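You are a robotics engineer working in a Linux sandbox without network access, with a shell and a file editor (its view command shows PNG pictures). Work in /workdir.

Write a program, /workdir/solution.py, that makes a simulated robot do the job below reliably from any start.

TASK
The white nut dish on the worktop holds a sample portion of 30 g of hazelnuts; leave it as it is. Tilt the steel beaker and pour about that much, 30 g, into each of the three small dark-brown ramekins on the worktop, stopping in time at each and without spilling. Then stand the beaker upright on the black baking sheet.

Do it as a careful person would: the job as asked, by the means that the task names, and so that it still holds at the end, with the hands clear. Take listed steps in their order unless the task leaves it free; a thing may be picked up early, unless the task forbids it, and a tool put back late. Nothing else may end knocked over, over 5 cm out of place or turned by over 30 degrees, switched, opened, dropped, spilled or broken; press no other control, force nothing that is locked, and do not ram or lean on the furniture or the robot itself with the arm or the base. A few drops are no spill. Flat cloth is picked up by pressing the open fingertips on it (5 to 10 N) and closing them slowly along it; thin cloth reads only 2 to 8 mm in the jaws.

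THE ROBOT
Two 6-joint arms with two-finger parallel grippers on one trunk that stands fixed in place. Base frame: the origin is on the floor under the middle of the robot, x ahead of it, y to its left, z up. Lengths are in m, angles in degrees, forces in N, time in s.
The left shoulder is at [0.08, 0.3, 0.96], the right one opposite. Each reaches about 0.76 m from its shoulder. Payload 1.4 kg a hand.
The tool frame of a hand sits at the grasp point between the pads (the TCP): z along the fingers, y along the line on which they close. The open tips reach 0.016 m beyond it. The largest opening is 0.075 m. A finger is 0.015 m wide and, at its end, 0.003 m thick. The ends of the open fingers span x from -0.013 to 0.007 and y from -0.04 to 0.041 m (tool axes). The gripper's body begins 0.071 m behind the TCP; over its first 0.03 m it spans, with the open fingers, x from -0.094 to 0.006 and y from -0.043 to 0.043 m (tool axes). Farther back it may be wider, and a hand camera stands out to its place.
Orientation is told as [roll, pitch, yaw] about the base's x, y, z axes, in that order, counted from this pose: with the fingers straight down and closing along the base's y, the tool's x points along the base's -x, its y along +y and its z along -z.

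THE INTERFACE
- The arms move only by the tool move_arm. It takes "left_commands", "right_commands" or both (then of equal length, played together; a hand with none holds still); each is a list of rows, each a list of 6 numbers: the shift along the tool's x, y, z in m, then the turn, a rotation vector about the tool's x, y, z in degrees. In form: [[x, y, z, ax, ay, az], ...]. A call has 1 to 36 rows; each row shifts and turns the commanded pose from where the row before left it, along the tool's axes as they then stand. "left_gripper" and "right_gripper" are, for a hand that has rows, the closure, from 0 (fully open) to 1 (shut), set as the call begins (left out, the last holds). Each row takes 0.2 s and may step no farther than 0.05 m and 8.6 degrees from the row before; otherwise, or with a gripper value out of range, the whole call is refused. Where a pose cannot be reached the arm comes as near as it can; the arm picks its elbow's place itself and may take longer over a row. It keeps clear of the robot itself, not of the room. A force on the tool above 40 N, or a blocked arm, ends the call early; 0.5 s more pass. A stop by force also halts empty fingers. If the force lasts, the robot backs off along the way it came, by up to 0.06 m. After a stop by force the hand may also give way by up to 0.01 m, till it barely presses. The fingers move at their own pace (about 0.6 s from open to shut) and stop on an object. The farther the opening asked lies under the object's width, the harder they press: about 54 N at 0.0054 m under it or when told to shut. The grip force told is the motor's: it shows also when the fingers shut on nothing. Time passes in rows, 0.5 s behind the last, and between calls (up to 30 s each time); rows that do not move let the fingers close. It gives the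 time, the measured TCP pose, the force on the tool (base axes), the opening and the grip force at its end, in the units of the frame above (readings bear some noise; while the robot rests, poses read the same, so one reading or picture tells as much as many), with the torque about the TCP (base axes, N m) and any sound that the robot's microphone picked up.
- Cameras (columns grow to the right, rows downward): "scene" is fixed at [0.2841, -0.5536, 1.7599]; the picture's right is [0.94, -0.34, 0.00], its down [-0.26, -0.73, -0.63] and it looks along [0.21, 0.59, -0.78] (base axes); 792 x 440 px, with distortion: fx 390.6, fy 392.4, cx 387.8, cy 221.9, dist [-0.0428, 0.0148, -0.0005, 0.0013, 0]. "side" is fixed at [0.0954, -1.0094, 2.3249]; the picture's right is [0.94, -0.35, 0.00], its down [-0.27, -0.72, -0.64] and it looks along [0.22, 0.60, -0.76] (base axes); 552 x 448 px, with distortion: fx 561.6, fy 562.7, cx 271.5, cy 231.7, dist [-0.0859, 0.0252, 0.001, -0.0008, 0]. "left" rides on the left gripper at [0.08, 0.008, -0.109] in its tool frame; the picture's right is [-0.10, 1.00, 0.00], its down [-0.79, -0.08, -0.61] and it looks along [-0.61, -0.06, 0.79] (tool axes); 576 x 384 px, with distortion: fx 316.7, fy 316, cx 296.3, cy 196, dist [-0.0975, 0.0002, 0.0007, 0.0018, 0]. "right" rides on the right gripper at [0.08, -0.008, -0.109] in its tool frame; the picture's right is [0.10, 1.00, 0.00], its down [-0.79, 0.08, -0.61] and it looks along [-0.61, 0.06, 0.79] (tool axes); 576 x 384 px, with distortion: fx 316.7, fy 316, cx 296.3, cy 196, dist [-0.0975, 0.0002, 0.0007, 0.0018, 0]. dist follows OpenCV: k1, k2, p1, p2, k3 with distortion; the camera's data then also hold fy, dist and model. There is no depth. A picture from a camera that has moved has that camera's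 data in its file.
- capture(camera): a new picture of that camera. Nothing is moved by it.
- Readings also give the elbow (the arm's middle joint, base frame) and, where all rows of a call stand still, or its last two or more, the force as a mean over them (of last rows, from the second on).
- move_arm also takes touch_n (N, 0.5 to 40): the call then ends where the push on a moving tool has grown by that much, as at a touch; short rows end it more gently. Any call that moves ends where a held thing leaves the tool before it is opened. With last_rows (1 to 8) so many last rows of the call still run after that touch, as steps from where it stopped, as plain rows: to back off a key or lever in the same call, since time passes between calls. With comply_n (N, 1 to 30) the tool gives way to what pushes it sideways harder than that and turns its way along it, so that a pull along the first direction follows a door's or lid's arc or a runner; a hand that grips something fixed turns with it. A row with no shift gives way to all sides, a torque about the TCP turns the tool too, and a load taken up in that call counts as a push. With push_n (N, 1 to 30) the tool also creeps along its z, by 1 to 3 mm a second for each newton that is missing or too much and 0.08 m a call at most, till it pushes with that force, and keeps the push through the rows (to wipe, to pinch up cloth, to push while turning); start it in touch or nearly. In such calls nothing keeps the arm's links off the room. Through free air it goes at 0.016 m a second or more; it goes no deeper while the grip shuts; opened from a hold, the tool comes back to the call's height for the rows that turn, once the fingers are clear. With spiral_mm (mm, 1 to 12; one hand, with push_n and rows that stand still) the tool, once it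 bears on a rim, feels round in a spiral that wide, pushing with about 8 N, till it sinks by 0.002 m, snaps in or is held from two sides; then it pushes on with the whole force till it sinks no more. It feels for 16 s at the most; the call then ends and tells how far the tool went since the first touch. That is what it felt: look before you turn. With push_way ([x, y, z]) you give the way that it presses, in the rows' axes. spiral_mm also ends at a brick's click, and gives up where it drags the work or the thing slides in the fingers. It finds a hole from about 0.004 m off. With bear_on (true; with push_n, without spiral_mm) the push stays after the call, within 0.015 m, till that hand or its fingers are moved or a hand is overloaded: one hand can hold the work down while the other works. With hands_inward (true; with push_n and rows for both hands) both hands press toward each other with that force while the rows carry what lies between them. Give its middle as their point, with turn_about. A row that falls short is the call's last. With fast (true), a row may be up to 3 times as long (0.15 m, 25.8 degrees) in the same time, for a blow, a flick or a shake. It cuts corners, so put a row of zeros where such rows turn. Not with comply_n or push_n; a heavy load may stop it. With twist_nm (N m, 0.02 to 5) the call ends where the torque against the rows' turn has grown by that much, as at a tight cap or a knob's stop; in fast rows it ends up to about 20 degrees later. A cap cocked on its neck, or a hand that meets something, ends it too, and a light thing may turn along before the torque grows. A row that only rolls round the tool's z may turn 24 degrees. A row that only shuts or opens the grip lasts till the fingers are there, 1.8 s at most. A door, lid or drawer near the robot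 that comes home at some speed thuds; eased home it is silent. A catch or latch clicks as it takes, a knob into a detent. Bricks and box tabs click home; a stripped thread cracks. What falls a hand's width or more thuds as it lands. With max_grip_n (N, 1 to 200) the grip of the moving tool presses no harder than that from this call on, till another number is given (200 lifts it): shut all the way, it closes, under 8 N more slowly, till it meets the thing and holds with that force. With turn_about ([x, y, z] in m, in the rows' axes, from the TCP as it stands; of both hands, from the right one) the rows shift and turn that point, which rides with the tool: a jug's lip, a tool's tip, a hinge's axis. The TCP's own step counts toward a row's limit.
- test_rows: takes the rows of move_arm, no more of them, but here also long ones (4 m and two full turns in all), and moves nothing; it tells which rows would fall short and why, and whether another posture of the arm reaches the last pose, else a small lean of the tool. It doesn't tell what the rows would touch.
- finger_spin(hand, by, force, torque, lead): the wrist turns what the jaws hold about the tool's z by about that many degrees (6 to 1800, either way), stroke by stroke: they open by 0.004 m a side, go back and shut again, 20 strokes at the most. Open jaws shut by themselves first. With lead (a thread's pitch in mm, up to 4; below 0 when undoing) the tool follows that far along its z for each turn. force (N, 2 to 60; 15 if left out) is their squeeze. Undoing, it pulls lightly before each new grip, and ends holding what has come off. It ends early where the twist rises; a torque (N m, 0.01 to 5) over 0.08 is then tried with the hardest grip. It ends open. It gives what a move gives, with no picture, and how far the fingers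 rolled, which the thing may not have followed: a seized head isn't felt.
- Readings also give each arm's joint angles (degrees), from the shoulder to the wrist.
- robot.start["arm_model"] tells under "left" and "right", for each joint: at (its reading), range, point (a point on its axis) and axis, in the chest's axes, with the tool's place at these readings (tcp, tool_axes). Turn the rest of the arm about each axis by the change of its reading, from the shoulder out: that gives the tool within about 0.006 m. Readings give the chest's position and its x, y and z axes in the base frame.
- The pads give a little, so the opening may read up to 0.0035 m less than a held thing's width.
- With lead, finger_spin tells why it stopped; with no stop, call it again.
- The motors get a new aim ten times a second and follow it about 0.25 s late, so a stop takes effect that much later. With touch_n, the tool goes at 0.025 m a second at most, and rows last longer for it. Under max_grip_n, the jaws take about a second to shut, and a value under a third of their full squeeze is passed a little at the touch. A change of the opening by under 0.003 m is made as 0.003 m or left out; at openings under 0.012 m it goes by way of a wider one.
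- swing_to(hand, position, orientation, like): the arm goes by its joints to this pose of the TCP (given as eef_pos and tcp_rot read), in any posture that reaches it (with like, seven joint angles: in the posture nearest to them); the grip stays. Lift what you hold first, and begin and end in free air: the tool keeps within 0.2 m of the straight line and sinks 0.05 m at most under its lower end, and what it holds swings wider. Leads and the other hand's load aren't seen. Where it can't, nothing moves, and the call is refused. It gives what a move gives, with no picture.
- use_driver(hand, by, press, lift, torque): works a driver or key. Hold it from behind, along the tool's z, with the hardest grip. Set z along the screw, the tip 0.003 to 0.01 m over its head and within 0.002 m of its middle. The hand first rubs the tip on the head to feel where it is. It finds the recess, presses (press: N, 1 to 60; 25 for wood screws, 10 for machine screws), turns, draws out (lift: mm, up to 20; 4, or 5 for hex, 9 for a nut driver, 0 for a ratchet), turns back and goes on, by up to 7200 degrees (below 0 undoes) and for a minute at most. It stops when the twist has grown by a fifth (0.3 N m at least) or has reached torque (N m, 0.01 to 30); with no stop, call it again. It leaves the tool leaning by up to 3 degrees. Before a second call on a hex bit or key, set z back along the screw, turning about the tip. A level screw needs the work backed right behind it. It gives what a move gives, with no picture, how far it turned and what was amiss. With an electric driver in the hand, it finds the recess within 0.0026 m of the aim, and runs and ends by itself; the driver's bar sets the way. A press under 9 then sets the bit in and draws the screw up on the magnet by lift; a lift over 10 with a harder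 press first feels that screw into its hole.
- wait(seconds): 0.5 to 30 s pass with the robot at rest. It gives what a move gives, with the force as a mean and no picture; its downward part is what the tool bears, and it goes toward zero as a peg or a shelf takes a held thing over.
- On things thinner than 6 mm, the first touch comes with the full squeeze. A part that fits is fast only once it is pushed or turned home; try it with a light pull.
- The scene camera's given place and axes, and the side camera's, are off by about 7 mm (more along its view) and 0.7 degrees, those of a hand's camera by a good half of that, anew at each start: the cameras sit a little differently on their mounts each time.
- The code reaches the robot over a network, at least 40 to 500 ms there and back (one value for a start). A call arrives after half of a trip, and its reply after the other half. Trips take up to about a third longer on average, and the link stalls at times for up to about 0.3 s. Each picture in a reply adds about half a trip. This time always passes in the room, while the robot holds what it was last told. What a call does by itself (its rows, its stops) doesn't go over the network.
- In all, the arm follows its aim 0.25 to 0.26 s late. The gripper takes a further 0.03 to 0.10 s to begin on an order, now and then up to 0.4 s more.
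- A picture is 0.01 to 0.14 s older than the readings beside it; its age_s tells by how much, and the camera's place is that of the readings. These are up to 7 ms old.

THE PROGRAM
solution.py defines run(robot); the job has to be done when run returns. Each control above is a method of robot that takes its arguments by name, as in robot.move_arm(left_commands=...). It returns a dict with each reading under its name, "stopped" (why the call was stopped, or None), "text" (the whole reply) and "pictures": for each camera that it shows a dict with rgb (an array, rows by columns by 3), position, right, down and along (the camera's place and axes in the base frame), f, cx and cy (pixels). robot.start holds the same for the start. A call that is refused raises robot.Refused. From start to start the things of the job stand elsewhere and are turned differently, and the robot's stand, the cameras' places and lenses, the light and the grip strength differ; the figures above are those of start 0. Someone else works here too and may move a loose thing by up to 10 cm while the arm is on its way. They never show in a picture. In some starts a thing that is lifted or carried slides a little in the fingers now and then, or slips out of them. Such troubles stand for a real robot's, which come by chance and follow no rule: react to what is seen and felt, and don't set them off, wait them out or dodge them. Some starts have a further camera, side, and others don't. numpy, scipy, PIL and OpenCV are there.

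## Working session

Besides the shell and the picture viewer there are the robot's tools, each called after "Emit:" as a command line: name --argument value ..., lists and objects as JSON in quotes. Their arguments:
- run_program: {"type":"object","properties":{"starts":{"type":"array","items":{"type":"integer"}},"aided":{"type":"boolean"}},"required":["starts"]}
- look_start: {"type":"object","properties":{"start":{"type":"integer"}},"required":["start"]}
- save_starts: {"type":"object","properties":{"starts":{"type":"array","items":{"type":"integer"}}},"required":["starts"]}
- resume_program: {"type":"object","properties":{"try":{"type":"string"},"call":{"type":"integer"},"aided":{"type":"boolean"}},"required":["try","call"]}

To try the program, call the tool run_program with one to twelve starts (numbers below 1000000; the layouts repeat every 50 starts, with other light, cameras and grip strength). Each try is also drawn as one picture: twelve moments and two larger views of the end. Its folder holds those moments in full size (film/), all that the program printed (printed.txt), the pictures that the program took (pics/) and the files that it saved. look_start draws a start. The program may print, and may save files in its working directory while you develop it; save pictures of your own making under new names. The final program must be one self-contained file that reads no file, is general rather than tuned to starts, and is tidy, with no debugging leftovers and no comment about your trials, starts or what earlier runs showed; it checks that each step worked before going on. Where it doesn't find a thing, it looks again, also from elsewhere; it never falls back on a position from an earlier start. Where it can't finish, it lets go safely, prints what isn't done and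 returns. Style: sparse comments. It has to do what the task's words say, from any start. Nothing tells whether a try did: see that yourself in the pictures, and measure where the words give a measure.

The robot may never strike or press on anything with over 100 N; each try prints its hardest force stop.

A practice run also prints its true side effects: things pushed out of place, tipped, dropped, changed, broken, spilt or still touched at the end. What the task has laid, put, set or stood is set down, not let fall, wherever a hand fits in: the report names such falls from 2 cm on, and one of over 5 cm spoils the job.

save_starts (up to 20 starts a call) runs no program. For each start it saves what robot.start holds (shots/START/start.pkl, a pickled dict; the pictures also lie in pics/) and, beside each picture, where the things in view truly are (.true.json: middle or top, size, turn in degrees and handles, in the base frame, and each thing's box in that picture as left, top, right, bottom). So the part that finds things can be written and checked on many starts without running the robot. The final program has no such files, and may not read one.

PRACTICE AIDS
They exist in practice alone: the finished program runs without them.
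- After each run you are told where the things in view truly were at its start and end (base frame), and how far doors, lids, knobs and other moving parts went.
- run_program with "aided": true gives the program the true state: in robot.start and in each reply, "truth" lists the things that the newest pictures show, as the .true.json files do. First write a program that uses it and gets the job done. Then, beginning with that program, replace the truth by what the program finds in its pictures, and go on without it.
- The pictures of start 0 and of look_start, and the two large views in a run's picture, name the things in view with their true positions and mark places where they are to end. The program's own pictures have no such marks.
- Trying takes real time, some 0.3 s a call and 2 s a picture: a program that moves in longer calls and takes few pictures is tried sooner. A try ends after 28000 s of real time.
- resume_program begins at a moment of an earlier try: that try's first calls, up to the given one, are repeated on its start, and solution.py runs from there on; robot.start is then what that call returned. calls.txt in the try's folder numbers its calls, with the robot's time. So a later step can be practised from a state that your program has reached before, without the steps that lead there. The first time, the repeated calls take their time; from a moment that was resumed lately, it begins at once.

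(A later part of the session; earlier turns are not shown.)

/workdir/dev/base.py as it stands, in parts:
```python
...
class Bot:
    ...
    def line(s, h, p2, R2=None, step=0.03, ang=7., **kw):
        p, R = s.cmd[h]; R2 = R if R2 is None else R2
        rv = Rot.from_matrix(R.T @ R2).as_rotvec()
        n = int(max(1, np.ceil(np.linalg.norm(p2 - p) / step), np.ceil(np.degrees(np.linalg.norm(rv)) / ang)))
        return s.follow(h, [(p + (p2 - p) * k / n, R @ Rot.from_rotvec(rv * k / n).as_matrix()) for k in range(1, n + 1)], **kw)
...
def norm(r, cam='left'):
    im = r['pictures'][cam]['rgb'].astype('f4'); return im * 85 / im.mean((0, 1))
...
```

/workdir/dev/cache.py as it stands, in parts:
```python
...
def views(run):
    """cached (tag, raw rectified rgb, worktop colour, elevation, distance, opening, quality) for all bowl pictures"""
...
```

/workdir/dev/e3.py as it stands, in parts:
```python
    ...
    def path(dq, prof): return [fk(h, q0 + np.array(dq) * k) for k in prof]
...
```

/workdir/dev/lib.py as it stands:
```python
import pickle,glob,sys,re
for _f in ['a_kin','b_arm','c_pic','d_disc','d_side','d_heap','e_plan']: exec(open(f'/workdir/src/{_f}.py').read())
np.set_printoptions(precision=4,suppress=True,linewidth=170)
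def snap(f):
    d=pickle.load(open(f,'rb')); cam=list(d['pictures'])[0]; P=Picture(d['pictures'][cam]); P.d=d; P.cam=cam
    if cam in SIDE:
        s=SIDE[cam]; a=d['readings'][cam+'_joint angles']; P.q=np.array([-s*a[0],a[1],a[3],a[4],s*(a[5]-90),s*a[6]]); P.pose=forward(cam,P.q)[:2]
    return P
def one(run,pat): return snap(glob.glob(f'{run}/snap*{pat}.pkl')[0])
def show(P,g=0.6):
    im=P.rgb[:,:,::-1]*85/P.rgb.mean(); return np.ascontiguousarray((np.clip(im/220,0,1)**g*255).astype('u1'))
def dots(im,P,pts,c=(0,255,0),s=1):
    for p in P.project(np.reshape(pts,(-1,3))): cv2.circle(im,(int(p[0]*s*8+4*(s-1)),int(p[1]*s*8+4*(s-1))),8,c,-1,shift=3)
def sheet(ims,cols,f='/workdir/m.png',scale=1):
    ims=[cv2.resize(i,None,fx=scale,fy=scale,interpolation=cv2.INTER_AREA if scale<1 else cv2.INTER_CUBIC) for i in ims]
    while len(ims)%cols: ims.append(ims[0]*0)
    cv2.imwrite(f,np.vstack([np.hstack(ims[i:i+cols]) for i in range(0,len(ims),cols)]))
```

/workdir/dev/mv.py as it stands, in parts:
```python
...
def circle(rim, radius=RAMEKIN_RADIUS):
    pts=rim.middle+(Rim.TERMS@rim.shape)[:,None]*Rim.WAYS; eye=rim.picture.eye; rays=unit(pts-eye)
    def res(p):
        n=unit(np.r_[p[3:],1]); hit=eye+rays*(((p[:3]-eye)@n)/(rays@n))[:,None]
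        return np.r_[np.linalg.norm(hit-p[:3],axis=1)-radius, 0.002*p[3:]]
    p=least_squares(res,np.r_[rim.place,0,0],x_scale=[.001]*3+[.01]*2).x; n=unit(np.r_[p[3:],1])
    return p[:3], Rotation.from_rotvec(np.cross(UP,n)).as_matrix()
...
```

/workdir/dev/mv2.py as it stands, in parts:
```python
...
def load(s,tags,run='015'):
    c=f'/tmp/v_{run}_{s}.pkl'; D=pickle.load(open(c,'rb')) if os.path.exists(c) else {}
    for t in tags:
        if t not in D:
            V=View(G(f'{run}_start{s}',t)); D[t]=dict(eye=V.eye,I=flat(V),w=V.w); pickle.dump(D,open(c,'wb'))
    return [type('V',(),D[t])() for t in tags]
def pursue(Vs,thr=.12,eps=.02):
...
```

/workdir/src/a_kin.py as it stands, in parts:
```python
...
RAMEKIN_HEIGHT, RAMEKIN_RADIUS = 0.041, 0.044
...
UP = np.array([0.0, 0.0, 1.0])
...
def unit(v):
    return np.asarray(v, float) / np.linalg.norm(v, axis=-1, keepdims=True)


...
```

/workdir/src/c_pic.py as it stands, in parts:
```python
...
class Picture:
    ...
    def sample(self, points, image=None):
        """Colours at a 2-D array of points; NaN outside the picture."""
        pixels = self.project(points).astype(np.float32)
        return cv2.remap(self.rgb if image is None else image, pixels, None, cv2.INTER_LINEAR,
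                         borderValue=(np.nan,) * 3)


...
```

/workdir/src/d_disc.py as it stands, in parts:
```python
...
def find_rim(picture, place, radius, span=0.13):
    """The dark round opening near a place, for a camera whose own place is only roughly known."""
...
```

View /workdir/m.png

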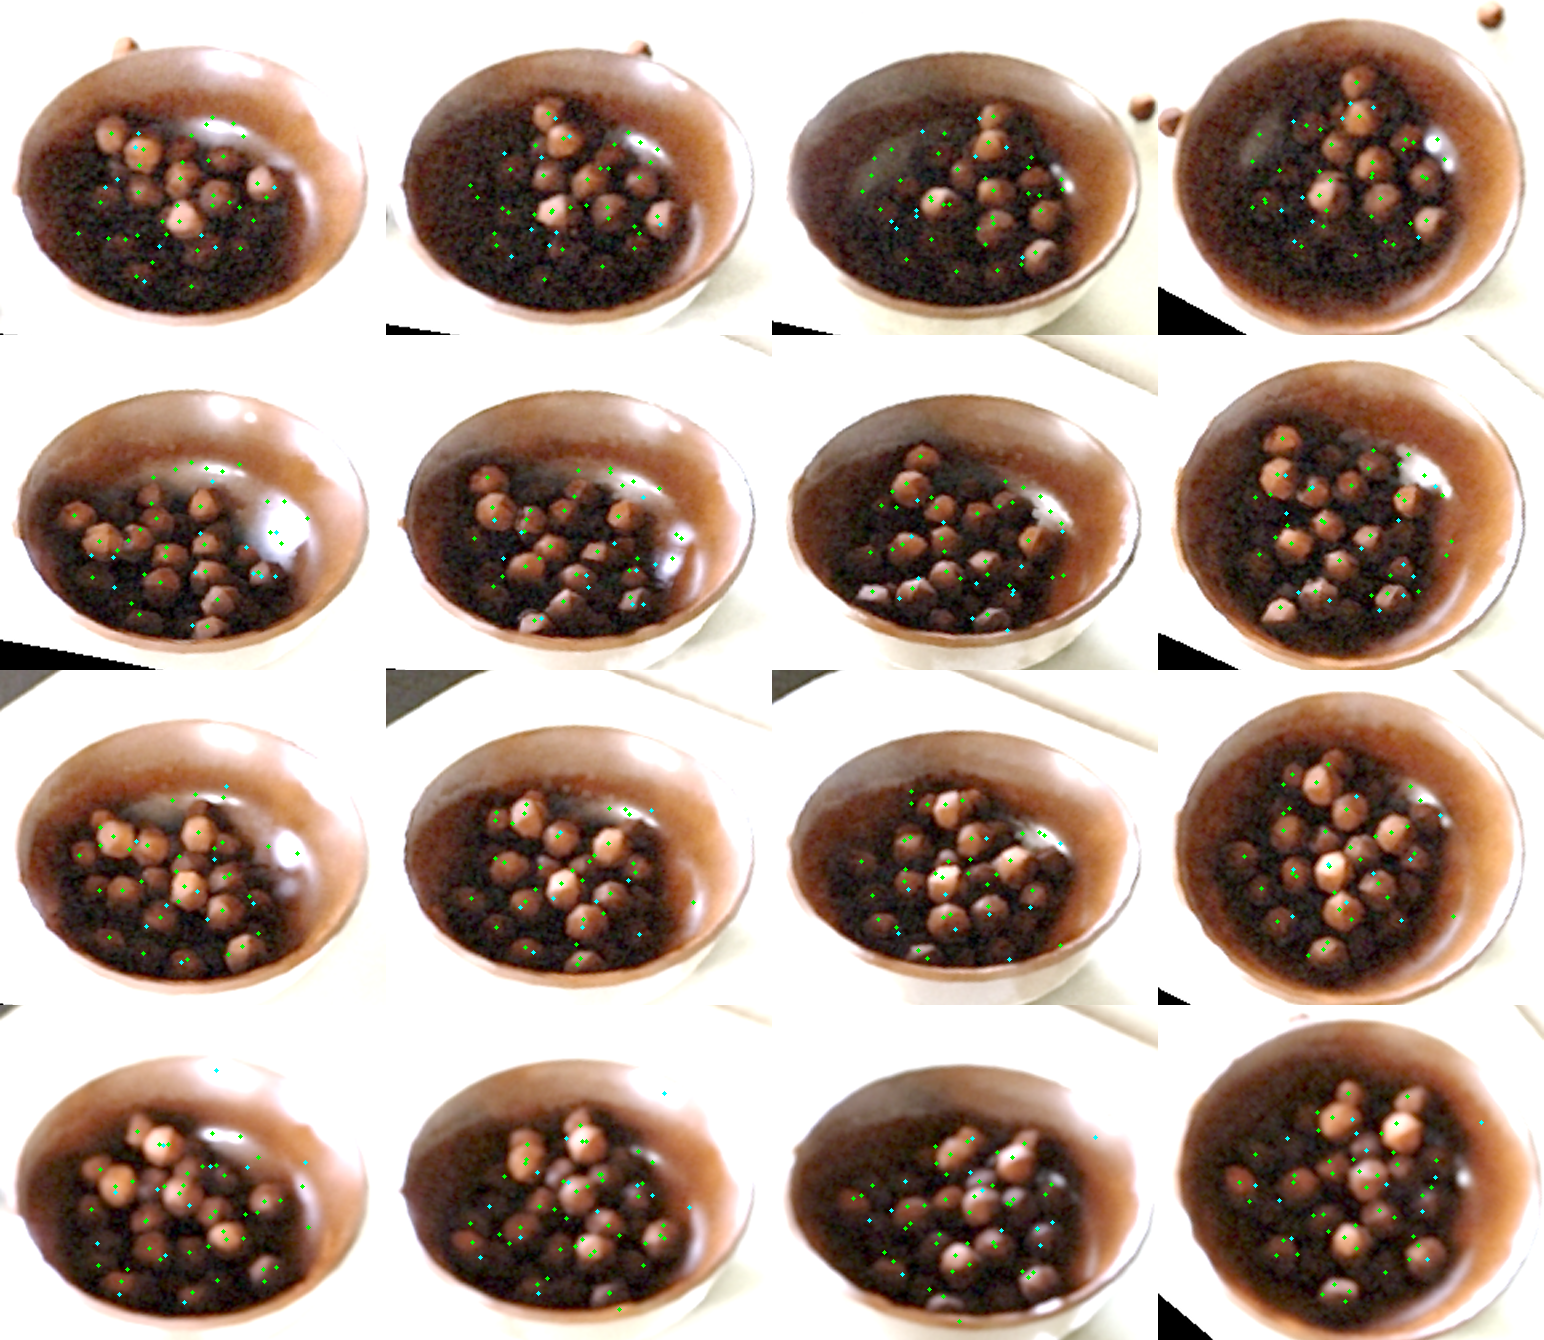

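```bash
cd /workdir; cat > /tmp/a.py <<'E'
exec(open('/workdir/dev/mv2.py').read().split("if __name__")[0])
def blob(I,eps=.012):
    g=np.log(np.maximum(cv2.GaussianBlur((I[...,0]-.5*I[...,1]-.3*I[...,2]).astype('f4'),(0,0),2.5),0)+eps*.5)
    inner=cv2.GaussianBlur(g,(0,0),4.5); ring=[]
    for a in np.arange(12)*np.pi/6: ring.append(np.roll(g,(int(round(14*np.sin(a))),int(round(14*np.cos(a)))),(0,1)))
    ring=np.sort(ring,0); return inner-ring[4:11].mean(0)
im=np.full((420,900,3),255,'u1'); nn=[]
for s in (25,6,14,28,3,7,10,16,20,23,27):
    Vs=load(s,('Fb','F','Fa','Fc')); f=pursue(Vs,.3); fe=pursue(load(s,('Eb','empty','Ea','Ec')),.3)
    print(s,LABELS[f'015_start{s}'],len(f),len(fe),'mean z %.1f'%(f[:,2].mean()*1000),'mid',(f[:,:2].mean(0)*1000).round())
    for p in f:
        cv2.circle(im,(int(np.hypot(*p[:2])*1e4),int(-p[2]*1e4)+40),2+int(p[3]*4),(0,0,200),1); nn.append(np.sort(np.linalg.norm(f[:,:3]-p[:3],axis=1))[1:3]*1000)
for k in range(5): cv2.line(im,(0,40+k*100),(440,40+k*100),(0,0,0)); cv2.line(im,(k*100,0),(k*100,420),(0,0,0))
print(np.histogram(np.array(nn).ravel(),np.arange(9,20))[0])
# rendered size of single nuts on the worktop
P=snap(G('017_start4','0_t98.0')[0]); c=cv2.resize(show(P)[185:245,505:565],None,fx=7,fy=7,interpolation=cv2.INTER_CUBIC); im[:420,470:890]=c
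r=find_rim(P,P.d['extra'],RAMEKIN_RADIUS); g=P.rgb[185:245,505:565].mean(-1); m=g<(np.median(g)+g.min())/2*0.9; ys,xs_=np.nonzero(m); u=np.array([(xs_.mean()+505-P.middle[0])/P.focal[0],(ys.mean()+185-P.middle[1])/P.focal[1]]); u=u/(1-.0975*(u@u)*1.1); ray=np.r_[u,1]@P.axes; pt=P.eye+ray*(r.place[2]-.035-P.eye[2])/ray[2]
d=unit(ray); a=unit(np.cross(d,UP)); b=np.cross(d,a); t=np.linspace(-.015,.015,121); U,V=np.meshgrid(t,t); I=P.sample(pt+U[...,None]*a+V[...,None]*b); print('nut dia',2*np.sqrt((I[...,1]<.5*np.median(I[...,1])).sum()/np.pi)*.25)
cv2.imwrite('m.png',im)
E
python /tmp/a.py
```

```text
Traceback (most recent call last):
  File "/tmp/a.py", line 1, in <module>
    exec(open('/workdir/dev/mv2.py').read().split("if __name__")[0])
    ~~~~^^^^^^^^^^^^^^^^^^^^^^^^^^^^^^^^^^^^^^^^^^^^^^^^^^^^^^^^^^^^
  File "<string>", line 1
    exec(open('/workdir/dev/mv1.py').read().split("
                                                  ^
SyntaxError: unterminated string literal (detected at line 1)
```

```bash
cd /workdir; sed -i '1s/.*/exec(open("\/workdir\/dev\/mv2.py").read().rsplit("if __name__",1)[0])/' /tmp/a.py; python /tmp/a.py
```

```text
25 25.84 16 0 mean z -19.4 mid [-0.  4.]
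6 27 15 0 mean z -17.9 mid [-5.  1.]
14 31 16 0 mean z -16.4 mid [-7.  3.]
28 34 16 0 mean z -18.8 mid [-1.  1.]
3 33.92 19 0 mean z -18.3 mid [-4.  8.]
7 38 19 0 mean z -16.1 mid [1. 3.]
10 36.76 19 0 mean z -15.3 mid [-6.  5.]
16 38.92 18 0 mean z -14.2 mid [-4.  3.]
20 46.92 21 0 mean z -13.2 mid [-2.  4.]
23 31 12 0 mean z -18.1 mid [-4.  1.]
27 34.92 17 0 mean z -16.0 mid [-7.  8.]
[28 77 89 68 42 32 14  7  6  5]
nut dia 9.828888566708876
```

View /workdir/m.png

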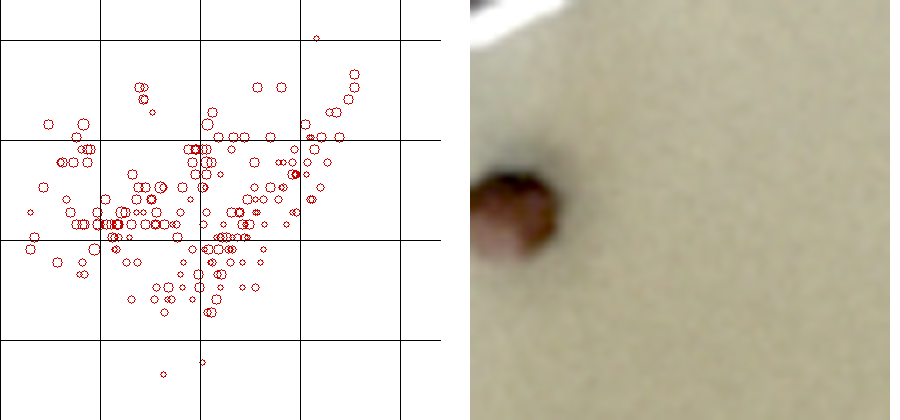

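```bash
cd /workdir; cat > dev/mv3.py <<'E'
exec(open("/workdir/dev/mv2.py").read().rsplit("if __name__",1)[0])
def blob(I,eps=.012):
    g=np.log(np.maximum(cv2.GaussianBlur((I[...,0]-.5*I[...,1]-.3*I[...,2]).astype('f4'),(0,0),2.5),0)+eps*.5)
    inner=cv2.GaussianBlur(g,(0,0),4.5); ring=[]
    for a in np.arange(12)*np.pi/6: ring.append(np.roll(g,(int(round(14*np.sin(a))),int(round(14*np.cos(a)))),(0,1)))
    ring=np.sort(ring,0); return inner-ring[4:11].mean(0)
def floor(r): return -.030+.026*(np.maximum(r-.012,0)/.0235)**2.3
X=np.stack(np.meshgrid(xs,xs),-1).reshape(-1,2); X=X[np.linalg.norm(X,axis=1)<.036]; FL=floor(np.linalg.norm(X,axis=1))
def cone(f,slope=1.4,flatr=.005):
    if not len(f): return 0
    top=(f[:,2,None]-slope*np.maximum(np.linalg.norm(X-f[:,None,:2],axis=-1)-flatr,0)).max(0)
    return np.maximum(top-FL+.006,0).sum()*.00125**2*1e6
SS=(25,6,14,28,3,7,10,16,20,23,27); Y=np.array([LABELS[f'015_start{s}'] for s in SS])
if __name__=='__main__':
  print(Y)
  for tags in (('Fb','F','Fa','Fc'),('Fb','F','Fa'),('Fb','Fa'),('F','Fa'),('F','Fc')):
    F=[pursue(load(s,tags),.15) for s in SS]
    for thr in (.18,.24,.3,.4):
        out=''
        for slope in (.8,1.4,2.5):
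            v=np.array([cone(f[f[:,3]>thr],slope) for f in F]); k=(v@Y)/(v@v); c=np.polyfit(v,Y,1); out+=' | k %.2f sd %.1f lin %.1f'%(k,np.std(k*v-Y),np.std(np.polyval(c,v)-Y))
        n=np.array([(f[:,3]>thr).sum() for f in F]); print(tags,thr,'n %.1f sd %.1f'%(n.mean(),np.std(n*Y.sum()/n.sum()-Y)),out)
E
python dev/mv3.py
```

```text
[25.84 27.   31.   34.   33.92 38.   36.76 38.92 46.92 31.   34.92]
('Fb', 'F', 'Fa', 'Fc') 0.18 n 22.7 sd 3.0  | k 0.54 sd 6.1 lin 4.8 | k 0.66 sd 4.6 lin 4.1 | k 0.80 sd 3.5 lin 3.3
('Fb', 'F', 'Fa', 'Fc') 0.24 n 18.5 sd 3.4  | k 0.72 sd 5.1 lin 4.4 | k 0.84 sd 3.9 lin 3.5 | k 0.95 sd 3.6 lin 3.1
('Fb', 'F', 'Fa', 'Fc') 0.3 n 17.1 sd 3.7  | k 0.79 sd 3.4 lin 3.2 | k 0.89 sd 3.0 lin 2.8 | k 1.00 sd 3.3 lin 2.8
('Fb', 'F', 'Fa', 'Fc') 0.4 n 15.2 sd 4.2  | k 0.83 sd 3.7 lin 3.3 | k 0.93 sd 3.9 lin 3.3 | k 1.05 sd 4.3 lin 3.4
('Fb', 'F', 'Fa') 0.18 n 26.1 sd 3.7  | k 0.46 sd 6.4 lin 5.3 | k 0.55 sd 5.9 lin 5.0 | k 0.66 sd 5.6 lin 4.6
('Fb', 'F', 'Fa') 0.24 n 21.0 sd 4.1  | k 0.55 sd 6.0 lin 4.7 | k 0.66 sd 5.4 lin 4.2 | k 0.77 sd 5.3 lin 3.8
('Fb', 'F', 'Fa') 0.3 n 18.0 sd 4.1  | k 0.63 sd 7.3 lin 4.7 | k 0.75 sd 6.7 lin 4.3 | k 0.88 sd 6.4 lin 4.0
('Fb', 'F', 'Fa') 0.4 n 14.9 sd 3.7  | k 0.77 sd 6.0 lin 3.6 | k 0.89 sd 5.8 lin 3.5 | k 1.03 sd 5.6 lin 3.5
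('Fb', 'Fa') 0.18 n 29.3 sd 4.0  | k 0.43 sd 5.4 lin 5.1 | k 0.49 sd 5.1 lin 4.7 | k 0.59 sd 4.5 lin 4.1
('Fb', 'Fa') 0.24 n 23.8 sd 3.6  | k 0.47 sd 5.3 lin 5.1 | k 0.56 sd 4.9 lin 4.6 | k 0.68 sd 4.8 lin 4.3
('Fb', 'Fa') 0.3 n 20.5 sd 2.4  | k 0.53 sd 4.9 lin 4.1 | k 0.64 sd 4.3 lin 3.4 | k 0.77 sd 4.0 lin 2.9
('Fb', 'Fa') 0.4 n 16.8 sd 4.0  | k 0.61 sd 3.7 lin 2.9 | k 0.71 sd 3.5 lin 2.4 | k 0.85 sd 3.5 lin 2.1
('F', 'Fa') 0.18 n 29.9 sd 3.0  | k 0.44 sd 4.3 lin 4.3 | k 0.52 sd 3.6 lin 3.6 | k 0.62 sd 3.1 lin 3.1
('F', 'Fa') 0.24 n 23.8 sd 3.1  | k 0.51 sd 6.3 lin 5.0 | k 0.61 sd 5.5 lin 4.5 | k 0.74 sd 4.4 lin 3.8
('F', 'Fa') 0.3 n 21.1 sd 2.7  | k 0.58 sd 5.3 lin 4.6 | k 0.71 sd 4.2 lin 3.9 | k 0.85 sd 3.6 lin 3.3
('F', 'Fa') 0.4 n 16.9 sd 4.6  | k 0.66 sd 5.6 lin 4.3 | k 0.81 sd 5.0 lin 3.8 | k 0.96 sd 5.1 lin 3.6
('F', 'Fc') 0.18 n 31.7 sd 2.6  | k 0.40 sd 4.8 lin 4.8 | k 0.46 sd 4.4 lin 4.3 | k 0.54 sd 3.9 lin 3.9
('F', 'Fc') 0.24 n 25.8 sd 3.5  | k 0.46 sd 4.1 lin 4.1 | k 0.55 sd 4.2 lin 4.0 | k 0.65 sd 4.4 lin 3.8
('F', 'Fc') 0.3 n 22.2 sd 3.1  | k 0.51 sd 6.1 lin 5.0 | k 0.61 sd 5.8 lin 4.6 | k 0.72 sd 5.6 lin 4.3
('F', 'Fc') 0.4 n 18.2 sd 3.1  | k 0.61 sd 5.7 lin 4.0 | k 0.71 sd 5.4 lin 3.7 | k 0.83 sd 5.4 lin 3.5
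```

```bash
mkdir -p /workdir/learn; cd /workdir/learn; cat > synth.py <<'E'
import os; os.environ['OPENBLAS_NUM_THREADS']='1'
import numpy as np, cv2
cv2.setNumThreads(1)
f4=np.float32
def unit(v): return v/np.linalg.norm(v,axis=-1,keepdims=True)
class Bowl:   # mm, origin at the middle of the rim
    def __init__(s,g):
        s.R=41.3+g.normal()*.3; s.D=35.5+g.normal()*.4; s.r0=17+g.normal()*1.0; s.p=2.45+g.normal()*.1
    def z(s,r): return -s.D+s.D*(np.maximum(r-s.r0,0)/(s.R-s.r0))**s.p
    def dz(s,r): return s.D*s.p/(s.R-s.r0)*(np.maximum(r-s.r0,0)/(s.R-s.r0))**(s.p-1)
    def hit(s,o,d,t0=.5,t1=95):
        lo=np.full(len(o),t0,f4); hi=np.full(len(o),t1,f4)
        for _ in range(10):
            t=(lo+hi)/2; p=o+d*t[:,None]; m=p[:,2]>s.z(np.hypot(p[:,0],p[:,1])); lo=np.where(m,t,lo); hi=np.where(m,hi,t)
        return lo
    def normal(s,p):
        r=np.hypot(p[:,0],p[:,1])+1e-6; k=s.dz(r)/r; return unit(np.stack([-k*p[:,0],-k*p[:,1],np.ones_like(r)],1)).astype(f4)
T=np.arange(-38,38.01,.8); GX,GY=np.meshgrid(T,T,indexing='ij'); GR=np.hypot(GX,GY)
def heap(g,B,n,d=12.):
    r=np.linspace(0,B.R+6,80); k=B.dz(r); c=1/np.hypot(1,k); H=np.interp(GR,r-d/2*k*c,B.z(r)+d/2*c,right=60); H[GR>36.5]=80
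    aim=g.normal(size=2)*6; spread=g.uniform(6,12); stick=g.uniform(.15,.6); out=[]
    for _ in range(n):
        if g.random()<.25: aim=aim*.6+g.normal(size=2)*4.5
        p=aim+g.normal(size=2)*spread; p*=min(1,33/np.hypot(*p)); i,j=np.rint((p+38)/.8).astype(int)
        jump=int(g.choice([1,3,6,10,14]))
        W=H[max(i-jump,0):i+jump+1,max(j-jump,0):j+jump+1]; a,b=np.unravel_index((W+g.random(W.shape)*.6).argmin(),W.shape); i,j=max(i-jump,0)+a,max(j-jump,0)+b
        mu=stick*g.uniform(.5,1.5)
        for _ in range(60):
            W=H[max(i-2,0):i+3,max(j-2,0):j+3]; a,b=np.unravel_index(W.argmin(),W.shape); a,b=max(i-2,0)+a,max(j-2,0)+b
            if H[i,j]-H[a,b]<=mu*.8*np.hypot(a-i,b-j): break
            i,j=a,b
        c=np.array([T[i],T[j],H[i,j]]); out.append(c); q=(d*g.uniform(.96,1.03))**2-(GX-c[0])**2-(GY-c[1])**2
        H=np.maximum(H,np.where(q>0,c[2]+np.sqrt(np.maximum(q,0)),-99))
    return np.array(out,f4).reshape(-1,3)
def dirs(az,el): az,el=np.radians(az),np.radians(el); return np.stack([np.cos(el)*np.cos(az),np.cos(el)*np.sin(az),np.sin(el)],-1)
def lights(g):
    """directions, irradiance colours, lobe widths"""
    L=[];C=[];W=[]
    def add(d,power,tint,w): L.extend(d); C.extend([power/len(d)*tint]*len(d)); W.extend([w]*len(d))
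    az=g.uniform(0,360) if g.random()<.4 else g.choice([0,180])+g.normal()*35; el=g.uniform(14,30)
    cool=np.exp(np.array([-1,0,1])*g.uniform(-.05,.3))
    add(dirs(az+np.array([-14,0,14,-14,0,14])*g.uniform(.5,1.3),el+np.array([-6,-6,-6,6,6,6])*g.uniform(.7,1.5)+g.normal(size=6)*2),np.exp(g.normal(.9,.6)),cool,g.uniform(.12,.2))
    if g.random()<.75:
        k=g.integers(1,4); a=g.uniform(0,360); add(dirs(a+g.normal(size=k)*25,g.uniform(25,65)+g.normal(size=k)*6),np.exp(g.normal(-1.9,1)),np.exp(np.array([1,0,-1])*g.uniform(-.05,.25)),g.uniform(.05,.12))
    if g.random()<.15: add(dirs(np.array([az+g.normal()*25]),np.array([g.uniform(20,55)])),np.exp(g.normal(0,.7)),np.exp(np.array([1,0,-1])*.1),.06)
    d=dirs(g.uniform(0,360)+np.arange(11)*137.5,np.degrees(np.arcsin(.3+.68*(np.arange(11)+.5)/11))); b=dirs(g.uniform(0,360),g.uniform(25,80)); p=np.exp(g.normal(-1.2,.5))/11
    for v in d: add([v],p*np.exp(g.normal()*.5)*(1-.8*np.clip((v@b-.6)/.25,0,1)),np.exp(np.array([.3,.5,-1])*g.uniform(0,.2)),g.uniform(.25,.4))
    L,C,W=np.array(L,f4),np.array(C,f4),np.array(W,f4); return L,C/(C*L[:,2:]).sum(0),W
def spheres(o,d,c,r):
    if not len(c): return np.full(len(o),1e9,f4),np.zeros(len(o),int)
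    b=d@c.T-(o*d).sum(1)[:,None]; q=b*b-((o*o).sum(1)[:,None]-2*o@c.T+(c*c).sum(1)-r*r)
    t=np.where((q>0)&(b>0),b-np.sqrt(np.maximum(q,0)),f4(1e9)); k=t.argmin(1); return t[np.arange(len(o)),k],k
def rimfree(B,p,L):
    t=np.maximum(-p[:,2:],0)/L[:,2]; r=np.hypot(p[:,:1]+t*L[:,0],p[:,1:2]+t*L[:,1]); return np.clip((B.R-r)/(1+.22*t)+.5,0,1)
def light(B,p,n,L,C,c,r,soft):
    v=rimfree(B,p,L)*np.maximum(n@L.T,0)
    if len(c):
        o=p+n*.3; D2=(o*o).sum(1)[:,None]-2*o@c.T+(c*c).sum(1)-r*r; cl=c@L.T; ol=o@L.T
        for k in range(len(L)):
            m=np.flatnonzero(v[:,k]>.02); b=np.maximum(cl[:,k]-ol[m,k,None],0); v[m,k]*=np.clip((D2[m]-b*b).min(1)/soft+.3,0,1)
    return v@C
M=88
def render(g,B,c,rad,alb,Ls,look,elev,dist):
    L,C,W=Ls; eye=(dirs(-90.,elev)*dist).astype(f4); t=((np.arange(M)+.5)/M*2-1)*44*(1+g.normal()*.006); u,v=np.meshgrid(t+g.normal()*.3,-t+g.normal()*.4)
    rr=np.hypot(u,v); m=rr<B.R; o=np.stack([u[m],v[m],0*u[m]],1).astype(f4); d=unit(o-eye); tb=B.hit(o,d,0); tn,k=spheres(o-40*d,d,c,rad); tn-=40; nut=tn<tb
    p=o+d*np.minimum(tn,tb)[:,None]; n=B.normal(p)
    if nut.any(): n[nut]=unit(p[nut]-c[k[nut]])
    E=light(B,p,n,L,C,c,rad*look['fat'],look['soft'])
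    ao=1
    if len(c):
        w=c[None]-p[:,None]; D=np.linalg.norm(w,axis=-1); ao=np.exp(-look['ao']*(np.maximum((w*n[:,None]).sum(-1)/D,0)*(rad/D)**2).sum(1))[:,None]
    amb=look['amb']*np.array([1,.6,.45],f4)*np.exp(p[:,2:]/30)*ao
    a=np.tile(look['bowl'],(len(p),1)); a[nut]=alb[k[nut]]
    deep=np.where(nut[:,None],np.exp(np.minimum(p[:,2:]+8,0)*look['deep']),1)
    col=a*(E+amb)*deep*ao**look['ao2']+np.where(nut[:,None],look['sheen']*E*deep*(.4+(1+(n*d).sum(1,keepdims=True))**2),0)
    b=~nut; pb,nb,db=p[b],n[b],d[b]; cos=-(db*nb).sum(1); rf=db+2*cos[:,None]*nb; F=(.04+.96*(1-np.clip(cos,0,1))**5)[:,None]*look['gloss']
    t2=B.hit(pb+nb*.3,rf); p2=pb+rf*t2[:,None]; out=np.clip(p2[:,2:]/look['blur']+.5,0,1)
    env=(np.exp((rf@L.T-1)/W**2*2)/(W*W))@C+look['dome']
    n2=B.normal(p2); r2=rf-2*(rf*n2).sum(1,keepdims=True)*n2
    wall=look['bowl']*((rimfree(B,p2,L)*np.maximum(n2@L.T,0))@C)+.05*rimfree2(B,p2,r2)*((np.exp((r2@L.T-1)/(W*1.3)**2*2)/(W*1.3)**2)@C)
    S=out*env+(1-out)*wall
    if len(c):
        bb=np.maximum(rf@c.T-(pb*rf).sum(1)[:,None],0); q=np.sqrt(np.maximum((pb*pb).sum(1)[:,None]-2*pb@c.T+(c*c).sum(1)-bb*bb,0)); S=S*np.clip((q-rad)/(.6+bb*look['rough'])+.5,0,1).prod(1)[:,None]*ao[b]**look['ao3']
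    col[b]+=F*S
    im=np.zeros((M,M,3),f4); im[:]=look['bowl']*g.uniform(.8,2.5)+g.uniform(0,.1); im[rr>44]=.6; im[m]=col
    return im/.6
def rimfree2(B,p,r):
    t=np.maximum(-p[:,2],0)/np.maximum(r[:,2],1e-3); return (np.clip((B.R-np.hypot(p[:,0]+t*r[:,0],p[:,1]+t*r[:,1]))/6+.5,0,1)*(r[:,2]>0))[:,None]
def looks(g):
    e=lambda s:np.exp(g.normal()*s)
    return dict(bowl=(np.array([.085,.024*e(.12),.011*e(.2)])*e(.25)).astype(f4),nut=np.array([.22,.078*e(.12),.036*e(.2)])*e(.22),fat=g.uniform(1,1.15),soft=g.uniform(8,22),ao=g.uniform(1,3),ao2=g.uniform(0,.6),ao3=g.uniform(0,1),amb=.05*e(.6),
                deep=g.uniform(0,.035),sheen=.02*e(.6),gloss=e(.35),blur=g.uniform(3,10),dome=.08*e(.6),rough=g.uniform(.1,.35))
def camera(g,im,elev):
    """linear light -> picture values over the worktop's value, 64 x 64"""
    s=g.uniform(.45,1.0); im=cv2.GaussianBlur(im,(0,0),s,sigmaY=s/np.sin(np.radians(elev)))
    x=im*np.exp(g.normal()*.25+g.normal(size=3)*.05).astype(f4); toe=g.uniform(.0,.008); x=np.maximum(x,0); x=x*x/(x+toe+1e-9); k=g.uniform(.002,.012); ga=g.uniform(.44,.56)
    x=((x+k)**ga-k**ga)/((1+k)**ga-k**ga); x=np.minimum(x,g.uniform(1.3,2.6)); gr=x.mean(-1,keepdims=True); x=gr+(x-gr)*g.uniform(.8,1.2)
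    return cv2.resize(x.astype(f4),(64,64),interpolation=cv2.INTER_AREA)
def sample(g,views=1,n=None):
    B=Bowl(g)
    if n is None: n=int(g.choice([g.integers(0,8),g.integers(5,22),g.integers(18,38),g.integers(18,38),g.integers(30,60),g.integers(0,85)],p=[.12,.22,.26,.25,.11,.04]))
    c=heap(g,B,n,12*(1+g.normal()*.008)); look=looks(g); out=[]
    for _ in range(views):
        look=looks(g); Ls=lights(g); a=g.uniform(0,7); cc=(c@np.array([[np.cos(a),np.sin(a),0],[-np.sin(a),np.cos(a),0],[0,0,1]])).astype(f4)
        rad=(5.3*np.exp(g.normal()*.035+g.normal(size=n)*.075)).astype(f4); alb=(look['nut']*np.exp(g.normal(size=(n,1))*.15+g.normal(size=(n,3))*.04)).astype(f4)
        elev=g.uniform(38,70); dist=g.uniform(195,250); im=camera(g,render(g,B,cc,rad,alb,Ls,look,elev,dist),elev)
        eye=dirs(-90.,elev)*dist; r=cc-eye; uv=(eye+r*(-eye[2]/r[:,2:]))[:,:2]/44*[1,-1]
        out.append((im,elev,uv,cc))
    return n,out
def noisy(g,x):
    s=np.exp(g.normal(np.log(.007),.5)); z=g.normal(size=x.shape).astype(f4)*.6+g.normal(size=x.shape[:2]+(1,)).astype(f4)*.8
    return np.maximum(x+cv2.GaussianBlur(z,(0,0),.55)*1.7*s+g.normal()*.006+.004,0)
E
cd /workdir; python dev/cache.py 016 >/dev/null; python dev/cache.py 017 | wc -l; cat > /tmp/a.py <<'E'
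import sys,time,glob,pickle; sys.path.insert(0,'/workdir/learn')
from synth import *
g=np.random.default_rng(1); t=time.time(); S=[sample(g,n=n) for n in [0,0,3,8,15,24,28,28,32,40]*3]; print((time.time()-t)/30)
u=np.hypot(*np.meshgrid(*[np.linspace(-1,1,64)]*2))[...,None]<.96
A=[noisy(g,s[1][0][0]) for s in S]; R=[]
for r in sorted(glob.glob('runs/01[67]*/views.pkl'))[:24]:
    V=pickle.load(open(r,'rb'))
    V=[v for v in V if v['tag'][0]=='0']
    if len(V)>9 and len(R)<200: R.append([cv2.resize(np.nan_to_num(V[int(i)]['I'].astype('f4')/V[0]['w']).astype('f4'),(64,64),interpolation=cv2.INTER_AREA) for i in np.linspace(0,len(V)-1,10)])
R=[R[k%len(R)][k%10] for k in range(30)]
for X in (A,R): print(np.percentile(np.array(X)[:,u[...,0]].reshape(-1,3),[5,25,50,75,95],axis=0).round(3).T.tolist())
d=lambda x:cv2.resize((np.clip(x*u/.7,0,1)**.55*255).astype('u1')[...,::-1],None,fx=2.4,fy=2.4,interpolation=cv2.INTER_CUBIC)
X=[d(x) for x in A+R]; cv2.imwrite('m.png',np.vstack([np.hstack(X[i:i+10]) for i in range(0,60,10)]))
E
python /tmp/a.py
```

```text
2
0.028308391571044922
[[0.007, 0.048, 0.11, 0.212, 0.431], [0.0, 0.016, 0.044, 0.099, 0.23], [0.0, 0.008, 0.024, 0.066, 0.166]]
[[0.014, 0.057, 0.147, 0.302, 0.716], [0.005, 0.023, 0.079, 0.176, 0.559], [0.002, 0.013, 0.046, 0.12, 0.571]]
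```

View /workdir/m.png

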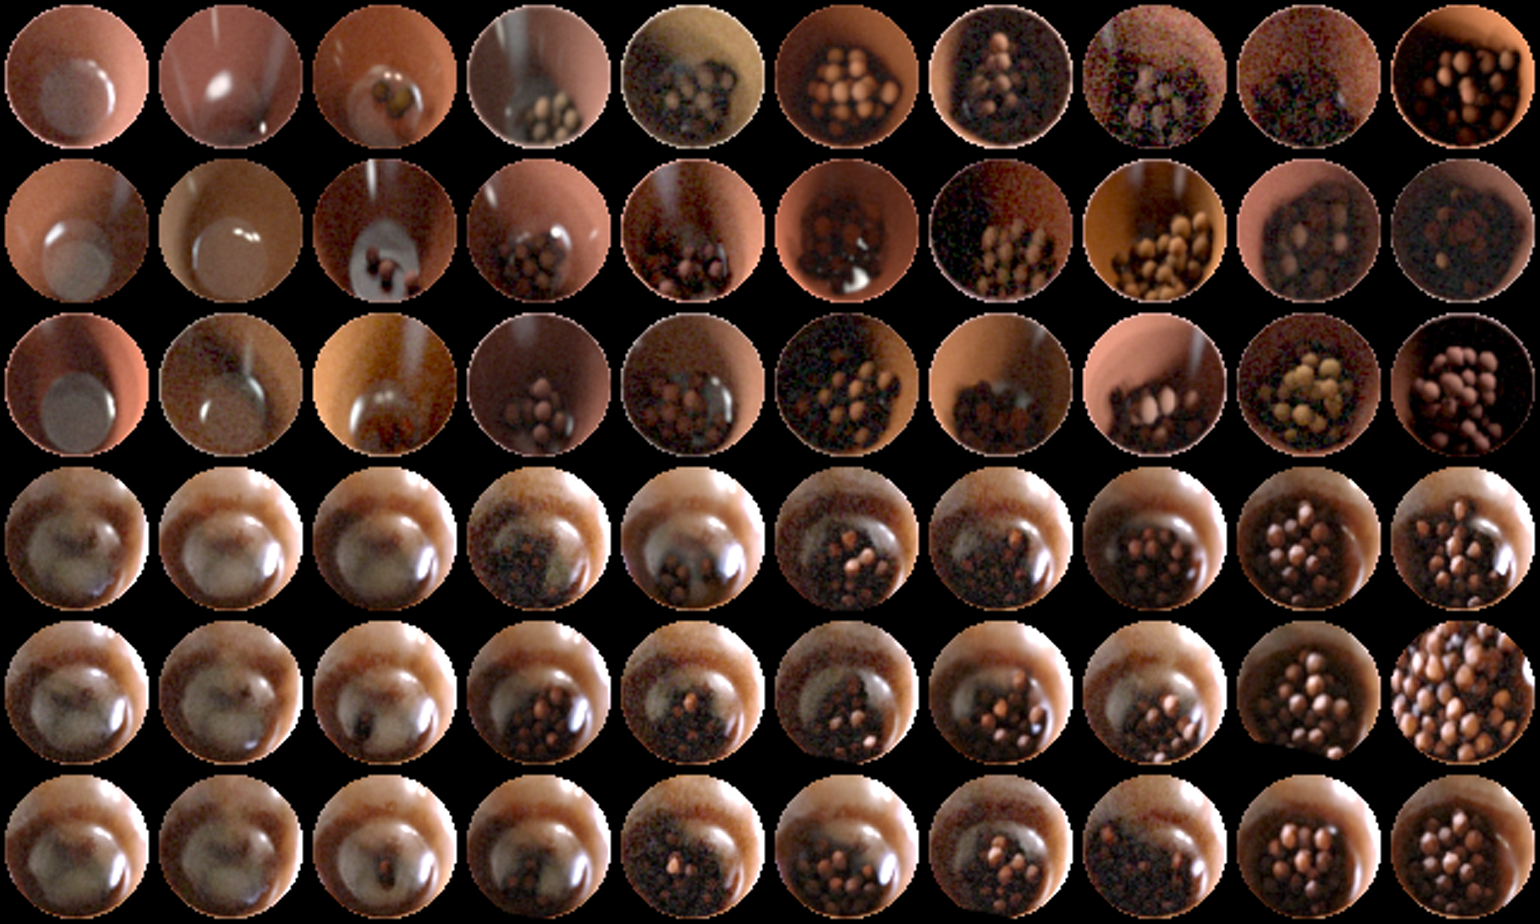

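```bash
cd /workdir; cat > learn/real.py <<'E'
import glob,pickle,re,os,numpy as np,cv2
def small(v): return cv2.resize(np.nan_to_num(v['I'].astype('f4')/v['w'],nan=.1).astype('f4'),(64,64),interpolation=cv2.INTER_AREA)
def runs(pat='0'):
    return {r.split('/')[-2]:pickle.load(open(r,'rb')) for r in sorted(glob.glob(f'/workdir/runs/{pat}*/views.pkl'))}
def empties():
    out=[]
    for name,V in runs().items():
        for tag in sorted({v['tag'] for v in V if re.search('empty|E',v['tag'])}):
            W=[v for v in V if v['tag']==tag]; I=np.mean([v['I'].astype('f4')/v['w'] for v in W],0)
            if np.isnan(I[np.hypot(*np.meshgrid(*[np.linspace(-1,1,177)]*2))<.95]).any() or W[0]['q']<.85 or not .19<W[0]['dist']<.26: continue
            out.append((cv2.resize(np.nan_to_num(I,nan=.6).astype('f4'),(88,88),interpolation=cv2.INTER_AREA),W[0]['elev'],name,tag))
    return out
if __name__=='__main__':
    E=empties(); pickle.dump(E,open('/workdir/learn/empties.pkl','wb')); print(len(E))
    X=[cv2.putText(np.ascontiguousarray((np.clip(e[0]/.8,0,1)**.6*255).astype('u1')[...,::-1]),e[2][1:3]+'_'+e[2][9:]+e[3][0],(0,10),0,.35,(255,0,0)) for e in E]
    while len(X)%17: X.append(X[0]*0)
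    cv2.imwrite('/workdir/m.png',np.vstack([np.hstack(X[i:i+17]) for i in range(0,len(X),17)]))
E
python dev/cache.py 015 >/dev/null; python dev/cache.py 014 >/dev/null; python learn/real.py; cat > /tmp/a.py <<'E'
import sys; sys.path.insert(0,'/workdir/learn')
from synth import *
g=np.random.default_rng(1)
for n,k in ((24,16),(29,16),(31,17),(35,19),(43,21)):
    H=[heap(g,Bowl(g),n) for _ in range(60)]; top=[h[np.argsort(-h[:,2])[:k]] for h in H]; z=[t[:,2].mean() for t in top]
    print(n,np.mean(z).round(1),np.std(z).round(1),'r',np.mean([np.hypot(t[:,0],t[:,1]).mean() for t in top]).round(1),'top',np.mean([t[:,2].max() for t in top]).round(1),'sd z',np.mean([t[:,2].std() for t in top]).round(1))
exec(open("/workdir/dev/mv3.py").read().rsplit("if __name__",1)[0])
for s,y in sorted(zip(SS,Y),key=lambda a:a[1]):
    f=pursue(load(s,('Fb','F','Fa','Fc')),.3)*1000; print(round(y/1.08),len(f),f[:,2].mean().round(1),'r',np.hypot(f[:,0],f[:,1]).mean().round(1),'top',f[:,2].max().round(),'sd',f[:,2].std().round(1))
E
python /tmp/a.py
```

```text
111
24 -20.6 1.8 r 18.5 top -9.6 sd z 5.2
29 -16.8 1.9 r 17.2 top -5.6 sd z 5.1
31 -16.1 2.2 r 17.0 top -4.2 sd z 5.3
35 -15.2 1.8 r 17.6 top -2.0 sd z 5.4
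43 -11.3 2.4 r 18.0 top 2.9 sd z 6.1
24 16 -19.4 r 18.0 top -11.0 sd 4.4
25 15 -17.9 r 18.5 top -10.0 sd 4.7
29 16 -16.4 r 19.9 top -10.0 sd 3.7
29 12 -18.1 r 18.4 top -7.0 sd 6.3
31 19 -18.3 r 19.9 top -5.0 sd 6.0
31 16 -18.8 r 19.5 top -12.0 sd 4.1
32 17 -16.0 r 21.3 top 0.0 sd 7.6
34 19 -15.3 r 18.8 top -3.0 sd 7.1
35 19 -16.1 r 19.0 top -5.0 sd 5.4
36 18 -14.2 r 19.9 top -8.0 sd 4.3
43 21 -13.2 r 20.9 top -5.0 sd 4.8
```

View /workdir/m.png

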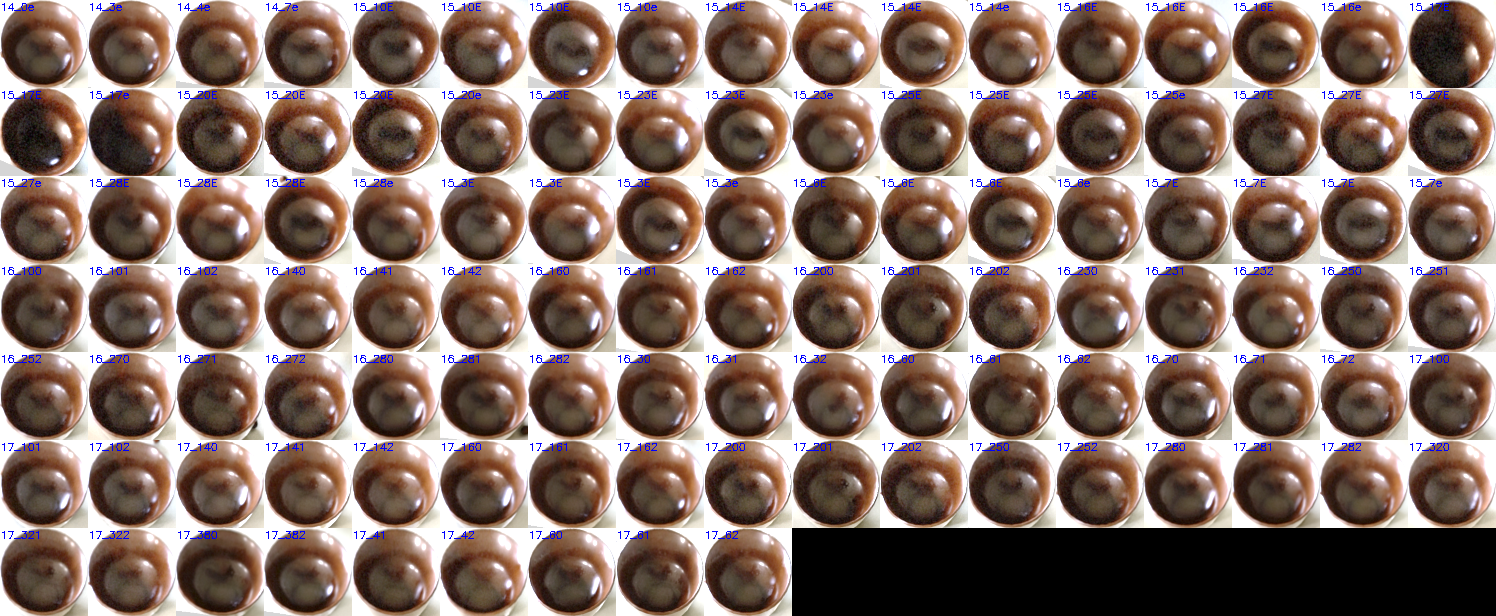

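```bash
cd /workdir; python - <<'E'
s=open('learn/synth.py').read()
s=s.replace("s.D=35.5+g.normal()*.4; s.r0=17+g.normal()*1.0; s.p=2.45+g.normal()*.1","s.D=36+g.normal()*.4; s.r0=16+g.normal()*1.0; s.p=2.75+g.normal()*.1")
s=s.replace("spread=g.uniform(6,12); stick=g.uniform(.15,.6)","spread=g.uniform(7,13); stick=g.uniform(.1,.5)").replace("g.choice([1,3,6,10,14])","g.choice([2,5,8,12,16])")
s=s.replace("def render(g,B,c,rad,alb,Ls,look,elev,dist):","def render(g,B,c,rad,alb,Ls,look,elev,dist,back=None):")
s=s.replace("""    b=~nut; pb,nb,db""","""    if back is not None:
        b=~nut; pb,nb,db=p[b],n[b],d[b]; rf=db-2*(db*nb).sum(1)[:,None]*nb; ratio=np.ones((b.sum(),1),f4)
        if len(c):
            bb=np.maximum(rf@c.T-(pb*rf).sum(1)[:,None],0); q=np.sqrt(np.maximum((pb*pb).sum(1)[:,None]-2*pb@c.T+(c*c).sum(1)-bb*bb,0)); free=np.clip((q-rad)/(.6+bb*look['rough'])+.5,0,1).prod(1)[:,None]
            E0=light(B,pb,nb,L,C,c[:0],rad,1); halo=np.exp(-look['halo']*np.exp(-(D[b]/look['reach'])**2).sum(1))[:,None]
            ratio=(look['mix']*free+(1-look['mix'])*(E[b].sum(1,keepdims=True)+.05)/(E0.sum(1,keepdims=True)+.05))*ao[b]**look['ao3']*halo
        im=back.copy(); x=im[m]; x[b]*=ratio; x[nut]=col[nut]/.6; im[m]=x; return im
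    b=~nut; pb,nb,db""")
s=s.replace("nut=np.array([.22,.078*e(.12),.036*e(.2)])*e(.22)","nut=np.array([.42,.135*e(.09),.06*e(.16)])*e(.22),halo=g.uniform(.1,.9),reach=g.uniform(9,17),mix=g.uniform(.3,.8)")
s=s.replace("deep=g.uniform(0,.035),sheen=.02*e(.6)","deep=g.uniform(.01,.06),sheen=.05*e(.6)").replace("ao2=g.uniform(0,.6)","ao2=g.uniform(0,.5)")
s=s.replace("def camera(g,im,elev):","def decode(x,k=.006,ga=.5): return ((np.maximum(x,0)*((1+k)**ga-k**ga)+k**ga)**(1/ga)-k).astype(f4)\nimport pickle\nEMPTY=[(decode(cv2.GaussianBlur(e[0],(0,0),.6)),e[1]) for e in pickle.load(open('/workdir/learn/empties.pkl','rb'))]\ndef camera(g,im,elev):")
s=s.replace("elev=g.uniform(38,70); dist=g.uniform(195,250); im=camera(g,render(g,B,cc,rad,alb,Ls,look,elev,dist),elev)","""elev=g.uniform(38,70); dist=g.uniform(195,250); back=None
        if g.random()<.85:
            back,e0=EMPTY[g.integers(len(EMPTY))]; elev=np.clip(e0+g.normal()*4+(g.uniform(0,12) if g.random()<.3 else 0),38,72)
            back=cv2.warpAffine(back[:,::g.choice([1,-1],p=[.7,.3])],cv2.getRotationMatrix2D((43.5,43.5),g.normal()*14,1),(M,M),borderMode=cv2.BORDER_REFLECT)
            back=back*np.exp(cv2.resize(g.normal(size=(3,3)).astype(f4),(M,M),interpolation=cv2.INTER_CUBIC)*.25+g.normal()*.15)[...,None].astype(f4)
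        im=camera(g,render(g,B,cc,rad,alb,Ls,look,elev,dist,back),elev)""")
s=s.replace("s=g.uniform(.45,1.0)","s=g.uniform(.3,.85)").replace("np.exp(g.normal(np.log(.007),.5))","np.exp(g.normal(np.log(.006),.5))").replace("g.normal()*.006+.004,0)","g.normal()*.003+.002,0)")
s=s.replace("x=im*np.exp(g.normal()*.25+","x=im*np.exp(g.normal()*.25-(g.uniform(0,1.6) if g.random()<.12 else 0)+")
open('learn/synth.py','w').write(s)
E
cat > learn/look.py <<'E'
import sys,time,glob,pickle; sys.path.insert(0,'/workdir/learn')
from synth import *
import real
g=np.random.default_rng(int(sys.argv[1])); t=time.time(); S=[sample(g,n=n) for n in [1,4,8,12,16,20,24,28,32,40]*3]; print((time.time()-t)/30)
u=np.hypot(*np.meshgrid(*[np.linspace(-1,1,64)]*2))[...,None]<.96
A=[noisy(g,s[1][0][0]) for s in S]; R=[]
for name,V in real.runs('01[67]').items():
    V=[v for v in V if v['tag'][:3]=='1_t']
    if len(V)>5: R.append([real.small(V[int(i)]) for i in np.linspace(1,len(V)-1,10)])
R=[R[g.integers(len(R))][k%10] for k in range(30)]
for X in (A,R): print(np.percentile(np.array(X)[:,u[...,0]].reshape(-1,3),[5,25,50,75,95],axis=0).round(3).T.tolist())
d=lambda x:cv2.resize((np.clip(x*u/.7,0,1)**.55*255).astype('u1')[...,::-1],None,fx=2.4,fy=2.4,interpolation=cv2.INTER_CUBIC)
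X=[d(x) for x in A+R]; cv2.imwrite('/workdir/m.png',np.vstack([np.hstack(X[i:i+10]) for i in range(0,60,10)]))
E
python learn/look.py 1
```

```text
0.03059077262878418
[[0.002, 0.027, 0.081, 0.191, 0.498], [0.0, 0.009, 0.031, 0.097, 0.356], [0.0, 0.004, 0.017, 0.059, 0.327]]
[[0.014, 0.051, 0.124, 0.259, 0.606], [0.006, 0.02, 0.061, 0.146, 0.455], [0.003, 0.012, 0.036, 0.098, 0.437]]
```

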